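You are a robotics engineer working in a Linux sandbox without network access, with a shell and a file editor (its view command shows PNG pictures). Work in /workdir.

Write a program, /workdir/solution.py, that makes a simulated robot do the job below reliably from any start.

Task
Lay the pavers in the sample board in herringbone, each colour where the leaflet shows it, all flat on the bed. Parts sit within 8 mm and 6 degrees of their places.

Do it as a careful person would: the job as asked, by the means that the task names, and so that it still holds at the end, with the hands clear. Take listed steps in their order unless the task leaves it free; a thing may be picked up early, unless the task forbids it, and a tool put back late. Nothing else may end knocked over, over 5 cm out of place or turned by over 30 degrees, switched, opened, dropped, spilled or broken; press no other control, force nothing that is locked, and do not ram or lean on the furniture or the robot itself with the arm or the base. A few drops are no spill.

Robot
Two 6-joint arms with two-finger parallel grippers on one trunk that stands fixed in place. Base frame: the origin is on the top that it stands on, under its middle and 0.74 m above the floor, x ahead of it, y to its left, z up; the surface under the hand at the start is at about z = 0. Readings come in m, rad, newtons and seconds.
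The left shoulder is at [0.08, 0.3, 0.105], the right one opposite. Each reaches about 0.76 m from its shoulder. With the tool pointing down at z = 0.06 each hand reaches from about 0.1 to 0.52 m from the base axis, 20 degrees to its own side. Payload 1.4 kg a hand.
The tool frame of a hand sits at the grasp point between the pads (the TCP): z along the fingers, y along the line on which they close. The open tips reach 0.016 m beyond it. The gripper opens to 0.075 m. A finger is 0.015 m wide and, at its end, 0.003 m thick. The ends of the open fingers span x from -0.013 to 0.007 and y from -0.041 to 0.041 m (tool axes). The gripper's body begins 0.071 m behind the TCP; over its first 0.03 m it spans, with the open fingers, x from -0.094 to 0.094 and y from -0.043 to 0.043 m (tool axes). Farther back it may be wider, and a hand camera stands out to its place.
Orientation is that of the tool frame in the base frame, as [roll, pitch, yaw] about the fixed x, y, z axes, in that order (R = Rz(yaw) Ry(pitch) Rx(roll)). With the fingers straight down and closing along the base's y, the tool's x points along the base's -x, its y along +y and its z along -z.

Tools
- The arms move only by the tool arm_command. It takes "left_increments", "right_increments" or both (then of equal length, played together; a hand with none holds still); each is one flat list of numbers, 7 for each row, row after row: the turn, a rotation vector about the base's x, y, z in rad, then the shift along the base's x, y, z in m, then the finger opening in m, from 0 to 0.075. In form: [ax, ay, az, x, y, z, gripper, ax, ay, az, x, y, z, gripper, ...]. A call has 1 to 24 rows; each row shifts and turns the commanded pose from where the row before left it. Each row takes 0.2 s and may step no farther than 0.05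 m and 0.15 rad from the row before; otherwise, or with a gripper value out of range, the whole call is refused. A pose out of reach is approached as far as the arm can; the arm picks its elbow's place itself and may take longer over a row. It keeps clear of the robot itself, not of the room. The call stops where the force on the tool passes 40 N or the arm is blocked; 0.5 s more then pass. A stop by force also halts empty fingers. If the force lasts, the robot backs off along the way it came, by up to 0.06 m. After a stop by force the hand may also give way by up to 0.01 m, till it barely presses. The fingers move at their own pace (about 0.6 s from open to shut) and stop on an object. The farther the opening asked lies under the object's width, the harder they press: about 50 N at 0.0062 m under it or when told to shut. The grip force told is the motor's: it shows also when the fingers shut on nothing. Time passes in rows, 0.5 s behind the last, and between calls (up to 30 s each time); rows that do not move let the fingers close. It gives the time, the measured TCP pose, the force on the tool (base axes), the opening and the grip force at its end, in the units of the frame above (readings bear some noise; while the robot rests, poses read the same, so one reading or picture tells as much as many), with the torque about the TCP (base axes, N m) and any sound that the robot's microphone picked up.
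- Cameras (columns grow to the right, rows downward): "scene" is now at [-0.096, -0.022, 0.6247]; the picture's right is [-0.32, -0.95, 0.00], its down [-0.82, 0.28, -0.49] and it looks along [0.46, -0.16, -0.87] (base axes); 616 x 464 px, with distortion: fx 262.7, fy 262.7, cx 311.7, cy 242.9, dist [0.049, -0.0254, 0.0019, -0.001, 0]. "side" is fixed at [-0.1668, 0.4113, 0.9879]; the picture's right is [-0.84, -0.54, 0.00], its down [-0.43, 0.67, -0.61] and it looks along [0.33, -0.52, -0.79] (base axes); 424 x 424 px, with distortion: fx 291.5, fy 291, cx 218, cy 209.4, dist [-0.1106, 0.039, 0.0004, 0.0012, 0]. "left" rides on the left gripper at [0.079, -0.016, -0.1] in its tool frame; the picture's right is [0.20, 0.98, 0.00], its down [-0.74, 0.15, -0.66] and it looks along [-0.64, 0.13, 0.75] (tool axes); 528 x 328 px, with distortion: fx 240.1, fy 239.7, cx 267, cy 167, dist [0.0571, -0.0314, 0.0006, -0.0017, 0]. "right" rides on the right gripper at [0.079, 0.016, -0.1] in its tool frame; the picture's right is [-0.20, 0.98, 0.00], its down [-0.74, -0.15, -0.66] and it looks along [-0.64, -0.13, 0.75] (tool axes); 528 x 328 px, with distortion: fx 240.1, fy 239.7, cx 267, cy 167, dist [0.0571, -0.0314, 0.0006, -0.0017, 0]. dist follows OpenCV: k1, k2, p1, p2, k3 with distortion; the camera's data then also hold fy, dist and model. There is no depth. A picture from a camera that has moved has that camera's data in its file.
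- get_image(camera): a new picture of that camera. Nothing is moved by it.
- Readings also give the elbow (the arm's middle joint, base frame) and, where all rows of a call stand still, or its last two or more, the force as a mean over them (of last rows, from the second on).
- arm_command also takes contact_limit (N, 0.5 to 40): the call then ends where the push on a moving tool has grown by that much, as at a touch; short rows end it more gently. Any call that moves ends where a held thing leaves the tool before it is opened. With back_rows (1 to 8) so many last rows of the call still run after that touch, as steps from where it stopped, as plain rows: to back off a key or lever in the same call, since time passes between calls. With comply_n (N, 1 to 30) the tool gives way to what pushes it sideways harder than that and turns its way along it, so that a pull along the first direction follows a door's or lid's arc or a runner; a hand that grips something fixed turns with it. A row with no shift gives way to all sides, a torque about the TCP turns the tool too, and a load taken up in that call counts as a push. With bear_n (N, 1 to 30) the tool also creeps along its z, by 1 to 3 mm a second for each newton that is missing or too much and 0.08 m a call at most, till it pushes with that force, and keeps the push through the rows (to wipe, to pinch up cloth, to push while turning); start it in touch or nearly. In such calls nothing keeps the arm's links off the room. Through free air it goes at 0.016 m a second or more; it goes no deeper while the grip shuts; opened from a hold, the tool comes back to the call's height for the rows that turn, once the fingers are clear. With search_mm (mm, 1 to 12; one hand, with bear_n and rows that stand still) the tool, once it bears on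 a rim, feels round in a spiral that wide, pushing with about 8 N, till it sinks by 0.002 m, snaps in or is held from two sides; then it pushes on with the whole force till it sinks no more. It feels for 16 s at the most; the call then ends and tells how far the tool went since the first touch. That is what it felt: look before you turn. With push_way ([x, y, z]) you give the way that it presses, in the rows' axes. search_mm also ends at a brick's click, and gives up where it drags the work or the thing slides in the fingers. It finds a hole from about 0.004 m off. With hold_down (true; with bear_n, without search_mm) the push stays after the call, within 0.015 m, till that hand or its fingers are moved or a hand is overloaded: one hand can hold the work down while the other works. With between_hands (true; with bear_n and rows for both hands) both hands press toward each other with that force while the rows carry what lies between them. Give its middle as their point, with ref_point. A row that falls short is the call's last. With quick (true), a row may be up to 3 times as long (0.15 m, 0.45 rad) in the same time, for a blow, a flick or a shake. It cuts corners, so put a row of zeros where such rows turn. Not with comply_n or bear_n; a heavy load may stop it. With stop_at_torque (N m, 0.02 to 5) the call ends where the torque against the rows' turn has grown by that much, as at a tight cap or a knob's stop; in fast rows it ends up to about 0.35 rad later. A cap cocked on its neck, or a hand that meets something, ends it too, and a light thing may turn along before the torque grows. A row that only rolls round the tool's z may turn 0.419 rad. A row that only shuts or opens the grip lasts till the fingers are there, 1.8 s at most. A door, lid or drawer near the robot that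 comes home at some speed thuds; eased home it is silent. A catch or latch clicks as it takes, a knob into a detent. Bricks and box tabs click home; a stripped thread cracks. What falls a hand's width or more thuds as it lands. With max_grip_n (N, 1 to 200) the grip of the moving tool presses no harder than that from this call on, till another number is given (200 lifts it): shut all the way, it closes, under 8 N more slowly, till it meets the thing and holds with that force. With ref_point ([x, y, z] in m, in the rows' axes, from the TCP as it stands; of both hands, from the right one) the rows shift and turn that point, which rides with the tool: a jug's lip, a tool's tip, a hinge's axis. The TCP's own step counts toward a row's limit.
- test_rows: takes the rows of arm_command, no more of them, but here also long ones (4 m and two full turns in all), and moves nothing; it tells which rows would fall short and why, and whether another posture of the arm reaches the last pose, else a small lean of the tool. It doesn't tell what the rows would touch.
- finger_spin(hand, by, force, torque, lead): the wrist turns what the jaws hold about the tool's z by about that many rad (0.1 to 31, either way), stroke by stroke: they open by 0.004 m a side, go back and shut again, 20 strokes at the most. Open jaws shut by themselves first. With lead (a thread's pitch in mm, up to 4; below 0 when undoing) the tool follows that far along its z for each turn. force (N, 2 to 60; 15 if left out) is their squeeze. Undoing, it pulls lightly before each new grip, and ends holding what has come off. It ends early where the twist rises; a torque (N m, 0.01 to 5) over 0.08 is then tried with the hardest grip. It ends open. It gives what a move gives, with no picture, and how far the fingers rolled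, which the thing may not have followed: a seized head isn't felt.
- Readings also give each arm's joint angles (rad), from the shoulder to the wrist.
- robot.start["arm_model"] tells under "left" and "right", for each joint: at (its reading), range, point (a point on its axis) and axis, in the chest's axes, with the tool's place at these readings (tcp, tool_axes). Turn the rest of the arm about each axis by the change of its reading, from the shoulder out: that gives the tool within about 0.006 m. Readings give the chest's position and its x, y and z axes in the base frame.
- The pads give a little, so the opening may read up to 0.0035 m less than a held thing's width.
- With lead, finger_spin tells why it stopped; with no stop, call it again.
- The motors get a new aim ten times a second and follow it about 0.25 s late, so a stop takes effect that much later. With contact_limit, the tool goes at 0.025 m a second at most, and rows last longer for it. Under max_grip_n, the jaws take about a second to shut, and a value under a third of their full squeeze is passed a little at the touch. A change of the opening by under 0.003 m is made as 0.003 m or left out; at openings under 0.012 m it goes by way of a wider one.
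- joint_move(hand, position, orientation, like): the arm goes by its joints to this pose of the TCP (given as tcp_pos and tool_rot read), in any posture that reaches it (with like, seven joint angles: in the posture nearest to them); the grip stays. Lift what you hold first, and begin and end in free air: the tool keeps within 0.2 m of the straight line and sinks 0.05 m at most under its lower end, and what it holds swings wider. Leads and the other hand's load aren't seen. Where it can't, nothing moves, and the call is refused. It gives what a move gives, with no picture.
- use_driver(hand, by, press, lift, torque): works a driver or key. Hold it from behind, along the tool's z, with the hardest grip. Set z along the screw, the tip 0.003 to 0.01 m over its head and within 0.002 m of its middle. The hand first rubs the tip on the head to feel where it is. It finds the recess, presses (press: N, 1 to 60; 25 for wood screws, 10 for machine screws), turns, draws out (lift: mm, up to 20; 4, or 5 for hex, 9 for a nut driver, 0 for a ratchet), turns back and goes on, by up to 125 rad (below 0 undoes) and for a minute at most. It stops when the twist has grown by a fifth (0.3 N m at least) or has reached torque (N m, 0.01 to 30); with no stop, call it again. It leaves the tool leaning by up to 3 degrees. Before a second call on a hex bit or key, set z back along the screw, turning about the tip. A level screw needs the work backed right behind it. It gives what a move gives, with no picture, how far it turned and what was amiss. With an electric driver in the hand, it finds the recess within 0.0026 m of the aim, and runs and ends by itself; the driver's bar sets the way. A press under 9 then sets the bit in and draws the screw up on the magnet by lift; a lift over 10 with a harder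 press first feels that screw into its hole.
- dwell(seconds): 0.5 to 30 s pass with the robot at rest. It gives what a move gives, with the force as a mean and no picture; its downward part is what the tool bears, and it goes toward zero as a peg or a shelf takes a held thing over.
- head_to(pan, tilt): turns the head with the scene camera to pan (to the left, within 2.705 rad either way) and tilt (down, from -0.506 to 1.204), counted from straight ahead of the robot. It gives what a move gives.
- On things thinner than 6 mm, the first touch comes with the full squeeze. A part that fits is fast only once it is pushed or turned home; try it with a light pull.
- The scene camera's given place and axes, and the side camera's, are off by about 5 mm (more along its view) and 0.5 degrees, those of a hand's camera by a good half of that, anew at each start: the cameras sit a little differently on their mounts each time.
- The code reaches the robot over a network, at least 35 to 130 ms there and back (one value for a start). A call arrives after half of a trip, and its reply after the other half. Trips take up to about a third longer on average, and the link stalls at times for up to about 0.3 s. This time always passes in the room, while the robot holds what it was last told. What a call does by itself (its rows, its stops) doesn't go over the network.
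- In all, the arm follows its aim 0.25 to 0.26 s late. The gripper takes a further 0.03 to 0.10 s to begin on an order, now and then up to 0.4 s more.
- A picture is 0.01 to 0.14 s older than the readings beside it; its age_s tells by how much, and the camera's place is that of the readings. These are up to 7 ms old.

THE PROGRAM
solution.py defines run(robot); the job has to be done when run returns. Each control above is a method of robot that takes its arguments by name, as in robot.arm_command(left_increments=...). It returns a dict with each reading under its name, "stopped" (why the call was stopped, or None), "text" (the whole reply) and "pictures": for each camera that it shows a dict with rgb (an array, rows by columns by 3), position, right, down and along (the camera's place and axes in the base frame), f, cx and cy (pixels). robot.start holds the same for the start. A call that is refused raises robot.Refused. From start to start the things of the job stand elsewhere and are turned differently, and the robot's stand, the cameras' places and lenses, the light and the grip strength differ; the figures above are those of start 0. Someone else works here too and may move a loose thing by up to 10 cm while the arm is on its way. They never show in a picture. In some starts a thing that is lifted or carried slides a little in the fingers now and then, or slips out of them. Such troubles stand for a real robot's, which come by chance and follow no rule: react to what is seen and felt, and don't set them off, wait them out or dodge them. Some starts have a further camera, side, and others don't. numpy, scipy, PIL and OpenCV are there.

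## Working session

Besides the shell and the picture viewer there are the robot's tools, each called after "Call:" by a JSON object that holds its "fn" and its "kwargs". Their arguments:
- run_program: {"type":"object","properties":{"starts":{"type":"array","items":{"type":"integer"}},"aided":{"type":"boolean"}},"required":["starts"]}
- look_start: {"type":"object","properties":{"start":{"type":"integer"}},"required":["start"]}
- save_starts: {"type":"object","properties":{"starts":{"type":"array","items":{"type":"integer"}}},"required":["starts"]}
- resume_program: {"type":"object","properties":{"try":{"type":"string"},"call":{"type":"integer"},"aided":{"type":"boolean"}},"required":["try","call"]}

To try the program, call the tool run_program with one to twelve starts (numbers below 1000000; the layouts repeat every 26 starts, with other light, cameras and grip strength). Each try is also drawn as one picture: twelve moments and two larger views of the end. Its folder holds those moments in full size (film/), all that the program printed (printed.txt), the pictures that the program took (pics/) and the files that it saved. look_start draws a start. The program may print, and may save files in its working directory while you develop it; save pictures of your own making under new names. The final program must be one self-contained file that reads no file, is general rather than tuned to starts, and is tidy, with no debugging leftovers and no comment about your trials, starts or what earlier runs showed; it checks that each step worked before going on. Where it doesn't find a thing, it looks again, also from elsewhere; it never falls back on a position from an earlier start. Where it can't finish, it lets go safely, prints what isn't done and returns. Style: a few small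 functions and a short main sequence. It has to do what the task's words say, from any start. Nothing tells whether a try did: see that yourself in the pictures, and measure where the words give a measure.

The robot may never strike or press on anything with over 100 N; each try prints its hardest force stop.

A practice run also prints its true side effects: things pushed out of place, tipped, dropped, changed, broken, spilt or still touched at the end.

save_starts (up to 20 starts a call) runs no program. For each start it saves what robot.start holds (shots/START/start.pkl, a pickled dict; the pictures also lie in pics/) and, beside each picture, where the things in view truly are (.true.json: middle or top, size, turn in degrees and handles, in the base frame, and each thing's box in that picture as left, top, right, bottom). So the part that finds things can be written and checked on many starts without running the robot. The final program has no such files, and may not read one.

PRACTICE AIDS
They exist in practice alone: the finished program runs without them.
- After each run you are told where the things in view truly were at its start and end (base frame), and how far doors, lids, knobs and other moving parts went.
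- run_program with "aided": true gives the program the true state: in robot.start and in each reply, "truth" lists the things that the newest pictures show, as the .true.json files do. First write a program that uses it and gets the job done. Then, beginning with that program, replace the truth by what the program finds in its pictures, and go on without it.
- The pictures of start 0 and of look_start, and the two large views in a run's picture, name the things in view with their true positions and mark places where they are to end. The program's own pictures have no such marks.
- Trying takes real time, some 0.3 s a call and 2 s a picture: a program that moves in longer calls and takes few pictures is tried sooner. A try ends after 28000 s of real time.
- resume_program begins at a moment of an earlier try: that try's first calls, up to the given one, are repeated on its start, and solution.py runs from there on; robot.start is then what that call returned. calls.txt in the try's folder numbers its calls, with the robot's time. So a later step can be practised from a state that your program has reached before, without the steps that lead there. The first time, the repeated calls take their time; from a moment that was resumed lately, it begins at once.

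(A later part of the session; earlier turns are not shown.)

```bash
cd /workdir; cat src/a_base.py src/c_arm.py
```

```text
"""Lay the pavers in the sample board in herringbone, in the order of the leaflet.

The head camera finds the board and the pavers. Each paver is gripped by its top edge and steered
by the hand camera, which fits box models to the edges in its pictures. Units: m and rad.
"""
from contextlib import suppress
from itertools import product

import cv2
import numpy as np
from numpy.linalg import inv, norm
from scipy import ndimage
from scipy.linalg import block_diag
from scipy.spatial import ConvexHull
from scipy.spatial.transform import Rotation

# ---------------------------------------------------------------- the job

WIDTH, THICK, CHAMFER, PITCH = 0.05, 0.025, 0.003, 0.052
LENGTH = {"red": 0.102, "dark": 0.102, "buff": 0.05}
INNER, RIM, RIM_TOP, BED = np.array([0.156, 0.104]), 0.013, 0.026, 0.012
LAID_TOP = BED + THICK

# The leaflet's steps, seen with the board's label on top: colour, column and row of the middle.
# Dark pavers stand upright in that view. The last two numbers move a paver by so many mm to the
# right and up, closer to those before it, which leaves room for the ones that go in between.
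PATTERN = [
    ("buff", 0, 0, -0.5, 0.3), ("dark", 0, 1.5, -0.5, 1.3), ("dark", 1, 0.5, -1.7, 0.3),
    ("buff", 2, 0, -2.9, 0.3), ("red", 3.5, 0, -3.5, 0.3), ("red", 2.5, 1, -2.9, 1.3),
    ("dark", 5, 0.5, 0.5, 0.3), ("red", 1.5, 2, -1.7, 2.0), ("red", 0.5, 3, -0.5, 0.7),
    ("dark", 4, 1.5, 1.0, 1.3), ("dark", 3, 2.5, 0.7, 0.7), ("buff", 2, 3, 0.0, 0.7),
    ("buff", 5, 2, 0.3, 1.3), ("red", 4.5, 3, 0.0, 0.7),
]


class GiveUp(Exception):
    """The job cannot go on."""


class Slipped(Exception):
    """The held paver has left the fingers."""


# ---------------------------------------------------------------- poses (4 x 4 matrices)

def twist(step):
    """The pose of a shift and a rotation vector, six numbers."""
    place = np.eye(4)
    place[:3, 3] = step[:3]
    place[:3, :3] = cv2.Rodrigues(np.array(step[3:], float))[0]
    return place


def untwist(place):
    return np.r_[place[:3, 3], Rotation.from_matrix(place[:3, :3]).as_rotvec()]


def pose(x=0.0, y=0.0, z=0.0, roll=0.0, pitch=0.0, yaw=0.0):
    cr, cp, cy, sr, sp, sy = *np.cos([roll, pitch, yaw]), *np.sin([roll, pitch, yaw])
    return np.array([[cy * cp, cy * sp * sr - sy * cr, cy * sp * cr + sy * sr, x],
                     [sy * cp, sy * sp * sr + cy * cr, sy * sp * cr - cy * sr, y],
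                     [-sp, cp * sr, cp * cr, z], [0, 0, 0, 1]])


def apply(place, points):
    return np.asarray(points) @ place[:3, :3].T + place[:3, 3]


def yaw_of(place):
    return np.arctan2(place[1, 0], place[0, 0])


def flat(place, height):
    """The pose of a paver that lies level at this height, over the same spot."""
    return pose(*place[:2, 3], height + THICK / 2, yaw=yaw_of(place))


def planar(shift, turn):
    """The doubt (the root of a covariance) about the pose of a thing that lies flat."""
    return np.diag([shift, shift, 0, 0, 0, turn])


def spatial(shift, turn):
    return np.diag(np.repeat([shift, turn], 3))


# ---------------------------------------------------------------- the arms

UPPER_ARM, FOREARM, FOREARM_BEND, NECK, SHOULDER = 0.264, 0.2522, 0.2402, 0.074, (0.02, 0.105)
DOWN = pose(pitch=np.pi)
WRIST_TO_TOOL = DOWN @ pose(0.044, 0, 0.1663)
LOWEST = np.array([-2.4, -1.0, 0.36, -1.52, -1.5, -2.04])
HIGHEST = np.array([2.4, 2.0, 2.95, 1.52, 1.5, 2.04])
FRICTION = np.array([6, 14, 12, 10, 10, 10]) * 1e-3  # about how far each joint trails its command
TOLERANCE = np.array([18, 18, 6, 0.6, 0.6, 1.5]) * 1e-3  # of the turn and shift in a short move
# The errors of the readings: offsets of the joints, a shift of the foot, and a rest in the tool
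# frame that wanders as the arm moves.
BIAS_DOUBT = np.repeat([0.035, 0.012, 0.003, 0.012], [6, 3, 3, 3])
# Postures; the first joint is counted outward.
PARKED, DRAWN_IN = np.array([0, -0.75, 1.6, 0.3, 0, 0]), np.array([0, 0.24, 1.54, 1.36, 0, 0])
STRETCHED = np.array([0, 0.3, 0.65, 0.8, 0, 0])
INWARD = 0.85  # turned farther than this, an arm may come close to the neck
OPEN, HOVER, BLOCKED_FORCE = 0.075, 0.05, 18

# A finger in the tool frame, y counted from its pad: its tip, the corners of that tip, the tip's
# outline as the hand camera sees it, and the finger's hull. BAR is the gripper's body.
TIP = np.array([-2, 0, 15.5]) * 1e-3
TIP_CORNERS = np.array([(7, 0, 16.5), (-3, 0, 17), (-13, 0, 14)]) * 1e-3
TIP_OUTLINE = np.array([(8.3, 5.3, -14), (8.2, 1.8, 12.2), (8.2, -0.6, 12.2), (-3.5, -0.8, 14.5),
                        (-14, -0.8, 0)]) * 1e-3
FINGER = np.array([(9, 3, 14), (9, -2, 14), (-4, -2, 16), (-45, -2, -50), (9, 26, -52), (9, 26, -90),
                   (9, 0, -90)]) * 1e-3
BAR = np.array([(x, y, z) for x, z in ((5, -58), (30, -100)) for y in (-60, 60)]) * 1e-3


def tool_at(joints):
    """The tool's pose in the frame of the arm's foot."""
    yaw, shoulder, elbow, wrist, side, roll = joints
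    fore, tilt = shoulder + elbow - FOREARM_BEND, shoulder + elbow + wrist - np.pi
    links, angles = np.array([UPPER_ARM, FOREARM, -NECK]), np.array([shoulder, fore, tilt])
    out, up = SHOULDER[0] + links @ np.sin(angles), SHOULDER[1] + links @ np.cos(angles)
    return pose(yaw=yaw) @ pose(out, 0, up, side, tilt) @ pose(yaw=roll) @ WRIST_TO_TOOL


def arm_points(joints):
    """Shoulder, elbow and wrist in the frame of the arm's foot, also for arrays of postures."""
    yaw, shoulder, elbow = joints[..., :1], joints[..., 1:2], joints[..., 2:3]
    links, angles = [0, UPPER_ARM, FOREARM], shoulder + (elbow - FOREARM_BEND) * [0, 0, 1]
    out, up = SHOULDER[0] + (links * np.sin(angles)).cumsum(-1), SHOULDER[1] + (links * np.cos(angles)).cumsum(-1)
    return np.stack([out * np.cos(yaw), out * np.sin(yaw), up], -1)


def joints_at(tool):
    """The inverse of tool_at, also for arrays of poses. Out of reach, the arm points toward the pose."""
    x, y, z = np.moveaxis((tool @ inv(WRIST_TO_TOOL))[..., :3, :], (-2, -1), (0, 1))
    yaw = np.arctan2(y[3], x[3])
    x, y = x * np.cos(yaw) + y * np.sin(yaw), y * np.cos(yaw) - x * np.sin(yaw)
    tilt = np.arctan2(x[2], z[2])
    out, up = x[3] + NECK * np.sin(tilt) - SHOULDER[0], z[3] + NECK * np.cos(tilt) - SHOULDER[1]
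    cosine = (out ** 2 + up ** 2 - UPPER_ARM ** 2 - FOREARM ** 2) / (2 * UPPER_ARM * FOREARM)
    bend = np.arccos(np.clip(cosine, -1, 0.987))
    shoulder = np.arctan2(out, up) - np.arctan2(FOREARM * np.sin(bend), UPPER_ARM + FOREARM * np.cos(bend))
    elbow = bend + FOREARM_BEND
    return np.stack([yaw, shoulder, elbow, tilt + np.pi - shoulder - elbow,
                     -np.arcsin(np.clip(y[2], -1, 1)), np.arctan2(y[0], y[1])], -1)


def row_between(a, b):
    """The turn and shift of an arm_command row that leads from one tool pose to another."""
    return np.r_[untwist(b @ inv(a))[3:], b[:3, 3] - a[:3, 3]]


def both_fingers(points, opening):
    return [(points + [0, opening / 2, 0]) * [1, side, 1] for side in (-1, 1)]


def fingertip_shift(view, opening):
    """How far the fingertips lie from where the view, placed at the origin, has them; or None."""
    grey, shifts = view.rgb.mean(2), np.mgrid[-12:12.1:0.5, -12:12.1:0.5].reshape(2, -1).T
    effects, found = [], []
    for side, outline in zip((-1, 1), both_fingers(TIP_OUTLINE, opening)):
        corners, pixels, outward = view.project(outline), [], []
        for a, b in zip(corners, corners[1:]):
            count = max(int(norm(b - a) / 1.5), 2)
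            pixels += list(a + np.outer(np.arange(count) + 0.5, b - a) / count)
            outward += [(b - a)[::-1] * [-side, side] / norm(b - a)] * count
        pixels = pixels + shifts[:, None]
        contrast = np.tanh((sample(grey, pixels + outward) - sample(grey, pixels - outward)) / 25).mean(1)
        if contrast.max() < 0.35:
            return None
        found += list(np.average(shifts, 0, np.maximum(contrast - 0.9 * contrast.max(), 0)))
        effects += list((view.project(outline[1] + np.eye(3) * 1e-3) - corners[1]).T * 1e3)
    shift = np.linalg.lstsq(effects, found, rcond=None)[0]
    return shift if norm(effects @ shift - found) < 2 else None


class Arm:
    """An arm with its hand camera. It learns from its pictures where its tool truly is."""

    def __init__(self, robot, side):
        self.robot, self.side, self.outward = robot, side, 1 if side == "left" else -1
        self.foot = pose(*np.add(robot.start["arm_model"][side]["point"][0], robot.start["chest position"])[:2])
        self.read(robot.start)
        self.command, self.grip = self.joints, OPEN
        self.sag, self.roughness, self.heading = np.zeros(6), np.ones(6), np.zeros(6)
        self.bias, self.covariance = np.zeros(len(BIAS_DOUBT)), np.diag(BIAS_DOUBT ** 2)
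        self.mount = inv(self.place()) @ View(robot.start["pictures"][side]).place
        self.tip_shifts, self.partner, self.adrift = [], None, False
        self.held, self.hold = None, None  # the paver in the fingers and its pose in the tool frame

    def read(self, reply):
        self.reading = {name: list(reply[f"{self.side}_{key}"]) for name, key in
                        (("position", "tcp_pos"), ("orientation", "tool_rot"), ("like", "joint angles"))}
        tool = pose(*self.reading["position"], *self.reading["orientation"])
        self.joints, self.opening = joints_at(inv(self.foot) @ tool), reply[self.side + "_opening"]
        self.force = norm(reply[self.side + "_contact_force"])

    def restart(self, adrift):
        """The robot now counts its rows from where the arm is: exactly so, or else only about."""
        self.command, self.sag, self.adrift = self.joints, np.zeros(6), adrift

    def place(self, step=0, change=0):
        """The tool's true pose as far as it is known, after a step of the joints or a change of the bias."""
        bias = self.bias + change
        return pose(*bias[6:9]) @ self.foot @ tool_at(self.joints + step + bias[:6]) @ twist(bias[9:])

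    def joints_for(self, place):
        return joints_at(inv(pose(*self.bias[6:9]) @ self.foot) @ place @ inv(twist(self.bias[9:]))) - self.bias[:6]

    def rows(self, commands):
        tools = [tool_at(joints) for joints in [self.command, *commands]]
        return np.array([row_between(a, b) for a, b in zip(tools, tools[1:])])

    def send(self, control, rows):
        return control(**{self.side + "_increments": np.c_[rows, [self.grip] * len(rows)].ravel().tolist()})

    def play(self, commands):
        """Send joint commands as rows, long ones in parts. False if the arm was stopped or fell short."""
        before, rows = self.joints, self.rows(commands)
        parts = np.int32(np.maximum(norm(rows[:, :3], axis=1) / 0.148, norm(rows[:, 3:], axis=1) / 0.048)) + 1
        rows = np.repeat(rows / parts[:, None], parts, 0)
        for first in range(0, len(rows), 24):
            reply = self.send(self.robot.arm_command, rows[first:first + 24])
            done = not reply["stopped"] and not any("out of reach" in key for key in reply)
            if not done:
                break
        self.read(reply)
        self.forget(0.08 + 1.5 * norm(self.joints - before))
        if reply["stopped"]:  # that resets the commands of both arms
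            self.partner.read(reply)
            self.partner.restart(True)
        if done:
            self.command = commands[-1]
            self.note_lag(self.joints - before)
        else:
            self.restart(True)
        if self.held and not self.holding():
            raise Slipped
        return done

    def friction(self):
        """The shoulder's friction grows with its load."""
        return self.roughness * FRICTION * [1, 1 + 1.2 * np.sin(max(self.joints[1], 0)), 1, 1, 1, 1]

    def note_lag(self, step):
        """Learn each joint's sag and friction from how far it trails its command after this step."""
        lag, moved = self.command - self.joints - self.sag, abs(step) > 0.005
        way = np.where(moved, np.sign(step), np.sign(lag) * (abs(lag) > self.friction()))
        turned = (way * self.heading < 0) & (norm(step) < 0.4)
        self.roughness = np.clip(self.roughness * (1 + 0.3 * turned * (way * lag / self.friction() - 1)), 0.6, 1.8)
        self.sag = np.clip(self.sag + abs(way) * lag - way * self.friction(), -0.08, 0.08)
        self.heading = np.where(moved, way, self.heading)

    def move(self, goal, pace=0.035):
        """Go to these joint angles at so many m a row, leading each joint by its sag and friction."""
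        way = np.sign(goal - self.joints) * (abs(goal - self.joints) > 1e-4)
        lead = np.where(way == 0, self.command - self.joints, self.sag + way * self.friction())
        tools = [tool_at(joints) for joints in np.linspace(self.joints, goal, 9)]
        rows = np.array([row_between(a, b) for a, b in zip(tools, tools[1:])])
        count = 8 * max(norm(rows[:, :3], axis=1).max() / 4, norm(rows[:, 3:], axis=1).max()) / pace
        commands = np.linspace(self.joints, goal, int(count) + 2) + lead
        return self.play(np.clip([*commands, commands[-1]], LOWEST, HIGHEST))

    def best_step(self, goal):
        """A step to these joint angles that leaves out joints which would add more scatter than they mend."""
        point, best = self.hold @ pose(z=-THICK / 2) if self.held else pose(*TIP), goal - self.joints
        aim = self.place(best) @ point
        for _ in range(3):
            error, *nearby = [row_between(aim, self.place(best + change) @ point) / TOLERANCE
                              for change in 1e-4 * np.eye(7, 6, -1)]
            effect, options = (nearby - error).T / 1e-4, []
            wanted = np.r_[effect @ best - error, np.zeros(6)]
            effect = np.vstack([effect, np.diag(0.02 * norm(effect, axis=0))])  # scatter grows with the step
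            for used in product((0, 1), repeat=6):
                step = np.linalg.lstsq(effect * used, wanted, rcond=1e-6)[0] * used
                scatter = np.where(step * self.heading < 0, 0.35 * self.friction(), 0.001) * used
                options.append((norm(effect @ step - wanted) ** 2 + norm(effect * scatter) ** 2, step))
            best = min(options, key=lambda option: option[0])[1]
        return best

    def go(self, place, pace=0.01):
        """A short move; False if something is in the way.
        Where the shoulder or the elbow turns back, a small step first takes up their slack."""
        goal = self.joints_for(place)
        if (goal < LOWEST + 0.02).any() or (goal > HIGHEST - 0.02).any():
            return False
        step = self.best_step(goal)
        if (step * self.heading < 0)[1:3].any() and abs(step[1:3]).max() > 0.04:
            if not self.move(self.joints + step * 0.025 / abs(step[1:3]).max(), pace):
                return False
            step = self.best_step(goal)
        return self.move(self.joints + step, pace) and self.force < BLOCKED_FORCE

    def route(self, goal):
        """Postures on the way to the goal. The arm swings round drawn in, and keeps its shape near the neck."""
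        ways = []
        for joints in (self.joints, goal):
            yaw = self.outward * max(self.outward * joints[0], -INWARD)
            raised = [np.r_[yaw, joints[1] - 0.12, joints[2:]]] if abs(yaw - joints[0]) > 0.1 else []
            ways.append([*raised, np.r_[yaw, DRAWN_IN[1:5], joints[5]]])
        return [*ways[0], *ways[1][::-1], goal]

    def travel(self, place):
        """A long move, from above one place to above another."""
        for joints in self.route(self.joints_for(pose(z=HOVER) @ place)):
            if not (self.move(joints) or self.move(joints)):
                return False
            if self.adrift and (joints[1:5] == DRAWN_IN[1:5]).all():
                with suppress(self.robot.Refused):
                    self.robot.joint_move(hand=self.side, **self.reading)
                    self.restart(False)
        return True

    def can_reach(self, place):
        """Ask the robot whether its own body leaves room to travel there, and some more to steer."""
        stops = [self.joints, *self.route(self.joints_for(pose(z=HOVER) @ place))]
        path = [joints for a, b in zip(stops, stops[1:]) for joints in np.linspace(a, b, 5)[1:]]
        around = [self.joints_for(pose(x, y, -0.003) @ place) for x, y in 0.005 * CORNERS[::2, :2]]
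        rows = self.rows(np.clip([*path, *around], LOWEST, HIGHEST))
        return not any("fall short" in key for key in self.send(self.robot.test_rows, rows))

    def park(self, posture):
        """Bring the arm to a posture, by way of drawing it in if it is low."""
        goal = posture * [self.outward, 1, 1, 1, 1, 1]
        if self.place()[2, 3] < 0.2:
            for joints in self.route(goal)[:-2]:
                self.move(joints)
        if abs(self.joints - goal).max() > 0.15:
            self.move(goal)

    def set_grip(self, opening):
        self.grip = opening
        self.play([self.command])
        self.forget(0.3)

    def tip(self):
        """The point between the fingertips, at the height of their lowest corner."""
        corners = apply(self.place(), both_fingers(TIP_CORNERS, self.opening))
        return np.r_[apply(self.place(), TIP)[:2], corners[..., 2].min()]

    def lift(self):
        """Straight up, till the fingertips hover; a second time, since the sag changes with the load."""
        goal = pose(z=max(HOVER + THICK - self.tip()[2], 0.01)) @ self.place()
        for _ in range(2):
            self.move(np.clip(self.joints_for(goal), LOWEST, HIGHEST), 0.01)

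    def holding(self):
        return abs(self.opening - WIDTH) < 0.006

    def picture(self):
        """A view from the hand camera with the fingers masked."""
        view = View(self.robot.get_image(camera=self.side)["pictures"][self.side])
        view.place, view.mount = np.eye(4), self.mount
        if self.opening > 0.07 and len(self.tip_shifts) < 9:
            shift = fingertip_shift(view, self.opening)
            self.tip_shifts += [] if shift is None else [shift]
        if self.tip_shifts:
            view.mount = pose(*-np.median(self.tip_shifts, 0)) @ self.mount
        for part in [*both_fingers(FINGER, self.opening), BAR]:
            view.paint(view.usable, part, 0)
        view.place = self.place()
        return view

    def doubt(self):
        """The doubt about the tool's pose, and the covariance of the bias with that pose."""
        back = inv(self.place())
        effect = np.array([untwist(back @ self.place(0, change)) for change in np.eye(len(self.bias)) * 1e-4]).T / 1e-4
        return np.linalg.cholesky(effect @ self.covariance @ effect.T), self.covariance @ effect.T

    def learn(self, seen, doubt):
        """A Kalman filter's step: the tool was seen at this pose, and this doubt is left."""
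        before, link = self.doubt()
        gain = link @ inv(before @ before.T)
        self.covariance -= gain @ (before @ before.T - doubt @ doubt.T) @ gain.T
        self.bias += gain @ untwist(inv(self.place()) @ seen)
        self.bias[9:] += untwist(inv(self.place()) @ seen)

    def forget(self, share):
        """Let the bias wander by this share of its doubt; its lasting parts do so far less."""
        share = min(share, 1) * np.repeat([0.1, 1], [9, 6])
        keep = np.sqrt(1 - share ** 2)
        self.bias *= keep
        self.covariance = self.covariance * np.outer(keep, keep) + np.diag((share * BIAS_DOUBT) ** 2)
```

```bash
cd /workdir; cat src/d_world.py src/e_plan.py
```

```text
# ---------------------------------------------------------------- what stands where

HEAD_PANS, HEAD_TILT = (0.8, 0, -0.8), 1.05
SURE_FIT = 0.68


class World:
    """The robot, and all that it knows of the table."""

    def __init__(self, robot):
        self.robot = robot
        self.arms = [Arm(robot, side) for side in ("left", "right")]
        self.arms[0].partner, self.arms[1].partner = self.arms[::-1]
        self.board, self.laid, self.loose = None, [], []
        self.clear = np.zeros(GRID.shape[:2], bool)  # where nothing tall stands
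        self.blocked = None  # how deep each cell lies in what is not clear
        self.setbacks = []  # tool poses at which something went wrong

    def scene(self):
        return [self.board, *self.laid, *self.loose]

    def others(self, paver):
        return [thing for thing in self.scene() if thing is not paver]

    def of_kind(self, kind):
        """The loose pavers of a kind; those that lie on something have to go first."""
        pavers = [paver for paver in self.loose if paver.kind == kind]
        return [paver for paver in pavers if paver.place[2, 3] > THICK / 2 + 0.002] or pavers


def head_views(world):
    """Pictures of the whole table, with the arms in two postures so that they hide nothing."""
    for posture in (STRETCHED, PARKED):
        for arm in world.arms:
            arm.park(posture)
        for pan in HEAD_PANS[::1 if posture is PARKED else -1]:
            world.robot.head_to(pan=pan, tilt=HEAD_TILT)
            world.robot.dwell(seconds=0.5)
            yield View(world.robot.get_image(camera="scene")["pictures"]["scene"])


def hand_views(world):
    """Pictures from close above the table, as each hand sweeps round and back."""
    for arm in world.arms:
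        arm.partner.park(PARKED)
        yaws = [yaw for yaw in np.arange(-0.8, 1.7, 0.4)
                if blocked_depth(world, apply(arm.foot @ pose(yaw=arm.outward * yaw), [0.3, 0, 0])) < 0.05]
        arm.grip = OPEN
        for yaw, roll in [*product(yaws, [1.4]), *product(yaws[::-1], [-1.4])]:
            arm.park(DRAWN_IN + [yaw, 0, 0, 0, 0, roll])
            yield arm.picture()


def place_board(world, views):
    """Take the board from the view that shows it best, unless it is still where it was."""
    board, fit = max((find_board(view, masks) for view, masks in views), key=lambda pair: pair[1])
    if fit > SURE_FIT and (not world.board or norm(board.corners() - world.board.corners(), axis=1).max() > 0.025):
        for paver in world.laid:
            paver.place = board.place @ inv(world.board.place) @ paver.place
        world.board = board


def add_loose(world, pavers):
    """Take in those of the pavers that are not known yet."""
    for paver in pavers:
        if gap(world.scene(), paver.place[:3, 3]) > 0.005 or paver.place[2, 3] > THICK / 2 + 0.002:
            world.loose.append(paver)
    world.clear |= gap(world.scene(), GRID) < 0.012
    world.blocked = np.float32(ndimage.distance_transform_edt(~world.clear) * CELL)


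def survey(world):
    """Find the board, the loose pavers and the free part of the table afresh; hidden pavers stay as they were."""
    for _ in range(3):
        views = [(view, colour_masks(view)) for view in head_views(world)]
        place_board(world, views)
        if world.board:
            break
    else:
        raise GiveUp("the board is not to be seen")
    known, fits, hidden = [world.board, *world.laid], {}, world.loose
    for view, masks in views:
        found = {p: fit for p, fit in find_pavers(view, masks, known, planar(0.005, 0.1)).items() if fit > SURE_FIT}
        if found:
            align(view, [*known, *found], {view: spatial(0.005, 0.01), **dict.fromkeys(found, planar(0.05, 0.1))}, (4, 4, 4))
        hidden = [p for p in hidden if sample(masks["table"], view.project(p.place[None, :3, 3])) < 0.5]
        for paver in found:
            view.paint(masks["table"], apply(paver.place, CORNERS * (paver.half + 0.006)), 1)
        world.clear |= from_above(view, masks["table"], 0) > 0.5
        fits.update(found)
    world.loose = []
    add_loose(world, [*sorted(fits, key=fits.get, reverse=True), *hidden])


def search(world, kind):
    """Look for a paver of this kind from the hands."""
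    for view in hand_views(world):
        fits = find_pavers(view, colour_masks(view), world.scene(), planar(0.005, 0.1) + spatial(0.004, 0.03))
        for paver in fits:
            paver.place = flat(paver.place, 0)
        add_loose(world, [paver for paver in fits if fits[paver] > SURE_FIT])
        if world.of_kind(kind):
            return


def blocked_depth(world, points):
    cells = ((points[..., :2] - GRID[0, 0, :2]) / CELL).round().astype(int).clip(0, np.subtract(GRID.shape[:2], 1))
    return world.blocked[cells[..., 0], cells[..., 1]]


def settle(paver, supports, x, y, yaw, *tilt):
    """The pose in which the paver comes to rest on the table and the supports at this spot.
    It lies on its sole, or else keeps the given roll and pitch."""
    if tilt:
        points = apply(pose(x, y, 0, *tilt, yaw), paver.points)
        return pose(x, y, (ground(supports, points) - points[:, 2]).max(), *tilt, yaw)
    sole = np.mgrid[-1:1:21j, -1:1:15j, :1].reshape(3, -1).T * (paver.half - 0.002)
    sole[:, 2] = ground(supports, apply(pose(x, y, yaw=yaw), sole))
    a, b, c, d = max((face for face in ConvexHull([*sole, (0, 0, -1)]).equations if face[2] > 0),
                     key=lambda face: face[3] / face[2])
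    return pose(x, y, -d / c, -np.arcsin(b), np.arctan2(a, c), yaw) @ pose(z=THICK / 2)


def tilt_of(place):
    return np.arccos(min(place[2, 2], 1))


def colour_gain(view, scene, spot):
    """A function that tells how much better the colours around a spot are explained with one more paver."""
    pixels = view.project(GRID[norm(GRID[..., :2] - spot, axis=2) < 0.16] + [0, 0, THICK])
    pixels = pixels[sample(view.usable, pixels) > 0]
    if len(pixels) < 300:
        return lambda paver: 0
    depth, expected = view.render(scene, pixels)
    seen = sample(tones(cv2.GaussianBlur(view.rgb, (0, 0), 1)), pixels)
    seen -= np.median(seen - expected, 0)
    unexplained = np.minimum(norm(seen - expected, axis=1), 0.5)

    def gain(paver):
        near, tone = view.render([paver], pixels)
        return (unexplained - np.minimum(norm(seen - tone, axis=1), 0.5)) @ (near < depth)

    return gain


def best_near(value, spot, scale):
    """Search at random, ever more closely, for the spot of the highest value."""
    random, best = np.random.default_rng(0), [(value(spot), spot)]
    for spread in (0.035, 0.012, 0.006, 0.003, 0.0015):
        spots = [best[k % len(best)][1] + random.normal(size=len(spot)) * spread * scale for k in range(300)]
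        best = sorted(best + [(value(spot), spot) for spot in spots], key=lambda pair: -pair[0])[:15]
    return best[0]


def fallen_poses(world, view, lost, lowest):
    """Where the view may show a lost paver with its middle above lowest, and how well the edges fit there:
    lying with or without loose pavers under it, standing on its side either way round, or wedged."""
    scene, paver = world.scene(), new_paver(lost.kind, lost.place)
    gain = colour_gain(view, scene, lost.place[:2, 3])

    def value(spot):
        paver.place = settle(paver, supports, *spot)
        possible = paver.place[2, 3] > lowest and blocked_depth(world, paver.corners()).max() < 0.02
        return gain(paver) if possible else -np.inf

    for supports, tilt, scale, handicap in (([world.board, *world.laid], [], [1, 1, 18], 0),
                                            (scene, [], [1, 1, 18], 0),
                                            (scene, [np.pi / 2, 0], [1, 1, 36, 0, 4], 0.05),
                                            (scene, [0, 0], [1, 1, 18, 14, 14], 0.1)):
        best, spot = best_near(value, np.r_[lost.place[:2, 3], yaw_of(lost.place), tilt], scale)
        place = settle(paver, supports, *spot)
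        if any(tilt):
            places, doubt = [place, place @ pose(pitch=np.pi)], np.diag([0.003, 0.001, 0.003, 0.02, 0.06, 0.04])
        else:
            places, doubt = [place], planar(0.002, 0.04) + spatial(0.003, 0.3) * tilt_of(place)
        pavers = [new_paver(lost.kind, place) for place in places if best > 5]
        fits = {p: align(view, scene + [p], {p: doubt}, (4, 4))[p] - handicap for p in pavers}
        yield from ((fits[p], p.place) for p in sorted(fits, key=fits.get, reverse=True))
# ---------------------------------------------------------------- planning

GRIP_DEPTH = 0.012
LEANS = np.array([0, 0.15, 0.3, 0.45, 0.6, -0.15, -0.3])  # of the fingers, toward the hand camera
GRASPS = np.array([pose(z=THICK / 2 - GRIP_DEPTH - apply(tool, TIP_CORNERS)[:, 2].min()) @ tool
                   for tool in [DOWN @ pose(pitch=lean) @ pose(*-TIP) for lean in LEANS]])
HAND = np.array([(x, y, -0.085) for x in (-0.095, -0.045, 0.03, 0.1) for y in (-0.045, 0.045)])
# The room that the robot keeps around itself. Balls in the tool frame: middle and radius; rods in
# the base frame (the neck, its foot and the arms' feet): both ends and radius.
HAND_BALLS = np.array([(x, side * y, z, radius) for side in (-1, 1) for x, y, z, radius in [
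    (0, 39, 4, 5), (-81, 53, -65, 12), (-16, 32, -54, 30), (-45, 0, -92, 48), (84, 0, -116, 12), (-41, 0, -164, 33)]]) * 1e-3
BODY_RODS = np.array([(40, 0, 0, -156, 0, 500, 27), (0, 0, 0, 0, 0, 28, 58),
                      (60, 228, 32, 60, 372, 32, 49), (60, -228, 32, 60, -372, 32, 49)]) * 1e-3
WRIST_RADIUS, UPPER_ARM_RADIUS = 0.062, 0.055
HARD_GRASP = 2.0  # above this cost, a paver is first slid elsewhere
GRIP_SPOTS = np.array([0, -0.27, 0.27])  # along the paver, as shares of its length
HOOK_TILTS, HOOK_SKEWS = (-0.5, -0.3, 0, 0.2, 0.35, 0.5, 0.6, 0.7, 0.8, 0.9, 0.95), np.arange(-4, 5) * 0.3
HOOK_GAP, STROKES = 0.01, (0.03, 0.05, 0.07, 0.09, 0.11, 0.14)
SHANK = np.array([(x, 3 + up / 7, 15 - up) for up in range(0, 40, 2) for x in (8, min(-13, -4 - 0.7 * up))]) * 1e-3
HEEL = np.array([(x, y, -0.054) for x in (-0.094, -0.07) for y in (-0.055, -0.03, 0.03, 0.055)])
FINGER_ROOM = np.array([(x, y, THICK / 2 - GRIP_DEPTH) for x in (-0.015, 0.01) for y in (-0.042, -0.03, 0.03, 0.042)])


def turns(kind, place):
    """The poses in which a paver of this kind fills the same place."""
    return np.array([place @ pose(yaw=yaw) for yaw in np.arange(0, 6, np.pi / 2 if kind == "buff" else np.pi)])


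def carried(places, points):
    """Points that ride with each of these poses."""
    return points @ np.swapaxes(places[..., :3, :3], -1, -2) + places[..., None, :3, 3]


def rod_distance(points, a, b):
    along = np.clip(((points - a) * (b - a)).sum(-1) / ((b - a) ** 2).sum(-1), 0, 1)
    return norm(points - a - along[..., None] * (b - a), axis=-1)


def body_room(arm, tools, joints):
    """The room between the hand and the rest of the robot."""
    shoulder, elbow, wrist = np.split(apply(arm.foot, arm_points(joints)), 3, -2)
    balls, radii = np.concatenate([carried(tools, HAND_BALLS[:, :3]), wrist], -2), [*HAND_BALLS[:, 3], WRIST_RADIUS]
    rods = [(shoulder, elbow, UPPER_ARM_RADIUS), *((rod[:3], rod[3:6], rod[6]) for rod in BODY_RODS)]
    return np.min([(rod_distance(balls, a, b) - radius - radii).min(-1) for a, b, radius in rods], 0)


def strain(world, arm, tools):
    """A cost for tool poses, near joint limits, the robot, tall things and setbacks; infinite out of reach."""
    both = np.array([tools, pose(z=THICK) @ tools])
    joints, hand = arm.joints_for(both), carried(tools, HAND)
    margin, room = np.minimum(joints - LOWEST, HIGHEST - joints).min((0, -1)), body_room(arm, both, joints).min(0)
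    cost = (3 * np.maximum(0.25 - margin, 0) + 25 * np.maximum(0.9 - joints[..., 2].min(0), 0) ** 2
            + 15 * blocked_depth(world, hand).max(-1) + 1500 * np.maximum(0.04 - room, 0) ** 2)
    for setback in world.setbacks:
        cost += 2 * np.maximum(1 - norm(hand - apply(setback, HAND), axis=-1).max(-1) / 0.04, 0)
    return np.where((margin > 0.08) & (room > -0.005) & (hand[..., 2].min(-1) > 0.033), cost, np.inf)


def grasp_costs(world, kind, place, others=None, offset=0):
    """For each arm, lean and turn: the cost of holding a paver at this place among others, so far off its middle."""
    places = turns(kind, place) @ pose(x=offset)
    tools = places @ GRASPS[:, None]
    costs = np.array([strain(world, arm, tools) for arm in world.arms]) + abs(LEANS)[:, None] / 2
    if others:
        for points in (carried(places, FINGER_ROOM), carried(tools, HEEL)):
            costs += 300 * np.maximum(0.004 - gap(others, points, 3).min(-1), 0)
    return costs


def best_carry(source, target):
    """From the grasp costs at two places: cost, arm, lean, turn at the source, turn at the target."""
    total = source.min(2) + target.min(2)
    arm, lean = np.unravel_index(total.argmin(), total.shape)
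    return total[arm, lean], arm, lean, source[arm, lean].argmin(), target[arm, lean].argmin()


def free_spots(world, paver, others):
    """Places on the table with room for this paver and the fingers."""
    room = np.array([(x, y, 0) for x in np.linspace(-1, 1, 7) for y in np.linspace(-1, 1, 5)]) * [
        paver.half[0] + 0.015, 0.055, 0]
    spots = np.array([pose(x, y, THICK / 2, yaw=yaw) for x in np.arange(0.1, 0.56, 0.03)
                      for y in np.arange(-0.6, 0.61, 0.03) for yaw in np.arange(0, 3, np.pi / 4)])
    points = carried(spots, room)
    return spots[(gap(others, points).min(1) > 0.005) & (blocked_depth(world, points).max(1) < 0.005)]


def plan_carry(world, kind, slot, limit):
    """The cheapest way to bring a paver of this kind to the slot, or else to where it can be gripped anew.
    Gives the arm, the paver, the grasp, the goal and the opening; or None if all grasps cost over the limit."""
    at_slot, sources = grasp_costs(world, kind, slot), {}
    for paver, offset in product(world.of_kind(kind), GRIP_SPOTS * LENGTH[kind]):
        costs = grasp_costs(world, kind, paver.place, world.others(paver), offset) + 1.2 * (offset != 0)
        sources[paver, offset] = costs + 5 * (costs > limit)
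    options = [(*best_carry(sources[paver, 0], at_slot), paver, 0, slot) for paver in world.of_kind(kind)]
    paver, offset = min(sources, key=lambda key: sources[key].min())
    if sources[paver, offset].min() > limit:
        return None
    if min(option[0] for option in options) > at_slot.min() + 1:
        for spot in free_spots(world, paver, world.others(paver)):
            at_spot = {each: grasp_costs(world, kind, spot, offset=each) for each in {0, offset}}
            cost, *first = best_carry(sources[paver, offset], at_spot[offset])
            options.append((cost + best_carry(at_spot[0], at_slot)[0] + 0.8, *first, paver, offset, spot))
    cost, arm, lean, turn, goal_turn, paver, offset, goal = min(options, key=lambda option: option[0])
    if cost == np.inf:
        raise GiveUp(f"no hand can bring a {kind} paver to its place")
    paver.place = turns(kind, paver.place)[turn]
    return world.arms[arm], paver, pose(x=offset) @ GRASPS[lean], turns(kind, goal)[goal_turn], OPEN


def hooks():
    """Tool poses that put the fingers just behind the origin, on the table, for a push along x; with their
    openings and costs. The fingertips face that way squarely, or else the hand stays level."""
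    for tilt, skew, roll, square in product(HOOK_TILTS, HOOK_SKEWS, np.arange(4) * np.pi / 2, (True, False)):
        tool, height = pose(pitch=tilt, yaw=skew) @ DOWN @ pose(yaw=roll + square * skew), max(0.006, 0.012 * tilt)
        opening = 0.03 * (square and abs(skew) < 0.5) * round(np.cos(roll) ** 2)
        points = apply(tool, np.vstack(both_fingers(SHANK, opening)))
        x, y, z = points[points[:, 2] - points[:, 2].min() + height < THICK - CHAMFER].T
        behind = pose(-x.max() - HOOK_GAP, -y[x > x.max() - 0.004].mean(), height - z.min())
        yield behind @ tool, opening, 2 * tilt ** 4 + abs(skew) + 0.2 * (not square)


def remoteness(world, place):
    """How far a place lies outside the zone where the hands work easily."""
    from_foot = min(norm(place[:2, 3] - arm.foot[:2, 3]) for arm in world.arms)
    return max(from_foot - 0.47, 0.2 - from_foot, 0.2 - norm(place[:2, 3]), -place[0, 3], 0)


def push_cost(world, paver, face, length):
    """The cost of what is in the paver's way, and of gripping it where it ends or pushing it on from there."""
    way = np.array([paver.place @ face @ pose(x=x) @ inv(face) for x in np.arange(length, 0, -0.01)])
    outline = np.mgrid[-1:1:5j, -1:1:3j, :1].reshape(3, -1).T * paver.half
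    swept, others = carried(way, outline), world.others(paver)
    if gap([world.board], swept).min() < min(0.005, gap([world.board], apply(paver.place, outline)).min() - 0.002):
        return np.inf
    at_end, remote = grasp_costs(world, paver.kind, way[0], others).min(), remoteness(world, way[0])
    if at_end > HARD_GRASP - 0.5:
        at_end = 4 if remote < remoteness(world, paver.place) - 0.02 else 15
    return (at_end + 30 * remote + 4 * length + 100 * blocked_depth(world, swept).max()
            + 3 * (gap(others, swept).min() < 0))


def plan_push(world, kind):
    """The cheapest way to slide a paver of this kind to where it is easier to grip.
    Gives the arm, the paver, the hook in the paver's frame, where that frame goes, and the opening; or None."""
    options, (at_origin, openings, slants) = [], zip(*hooks())
    for paver, yaw in product(world.of_kind(kind), np.arange(4) * np.pi / 2):
        face = pose(yaw=yaw)
        tools = pose(-abs(face[:3, 0]) @ paver.half, 0, -THICK / 2) @ at_origin
        for length in STROKES:
            cost = push_cost(world, paver, face, length)
            way = np.array([paver.place @ face @ pose(x=x) @ tools for x in np.linspace(0, length + HOOK_GAP, 5)])
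            room = np.minimum(gap(world.others(paver), carried(way[0], SHANK), 3).min(1) - 0.003,
                              gap(world.others(paver), carried(way, HAND), 3).min((0, 2)) - 0.012)
            for arm in world.arms:
                costs = cost + 300 * np.maximum(0.004 - room, 0) + strain(world, arm, way[::4]).sum(0) + slants
                best = costs.argmin()
                goal = paver.place @ pose(*face[:3, 0] * (length + HOOK_GAP))
                options.append((costs[best], arm, paver, face @ tools[best], goal, openings[best]))
    cost, *plan = min(options, key=lambda option: option[0])
    return plan if cost < np.inf else None


def slot_of(step):
    """A step's place in the board's frame."""
    kind, column, row, right, up = step
    return pose((column - 2.5) * PITCH + right / 1000, (1.5 - row) * PITCH + up / 1000, BED + THICK / 2,
                yaw=np.pi / 2 * (kind == "dark"))


def within(world, paver, slot, walls, joint):
    """The slot shifted to keep a joint from these walls, or midway where there is no room for it."""
    middle, half = slot[:2, 3], abs(slot[:2, :3]) @ paver.half
    low, high = np.full(2, -np.inf), np.full(2, np.inf)
    for wall in walls:
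        corners = apply(inv(world.board.place), wall)[:, :2]
        before, after = middle - half - corners.max(0), corners.min(0) - middle - half
        apart = np.maximum(before, after)
        axis = apart.argmax()
        if before[axis] > after[axis]:
            low[axis] = max(low[axis], -before[axis])
        else:
            high[axis] = min(high[axis], after[axis])
    joint = np.minimum(joint, (high - low) / 2)
    return pose(*np.clip(0, low + joint, high - joint)) @ slot


def way_in(world, paver, slot):
    """Where the paver passes the tops of the laid ones, where it passes the rim, and where it is let go."""
    pavers = [laid.corners() for laid in world.laid]
    rim = [apply(world.board.place, middle + CORNERS * size) for middle, size, _, _ in world.board.boxes[:4]]
    aims = [slot]
    for walls, joint in ((pavers + rim, 0.0008), (rim, 0.0008), (rim, 0.003), (pavers + rim, 0.0002),
                         (rim, 0.0012), (pavers, 0.003)):
        aims.append(within(world, paver, aims[-1], walls, joint))
    return [world.board.place @ aims[k] for k in (6, 5, 2)]
```

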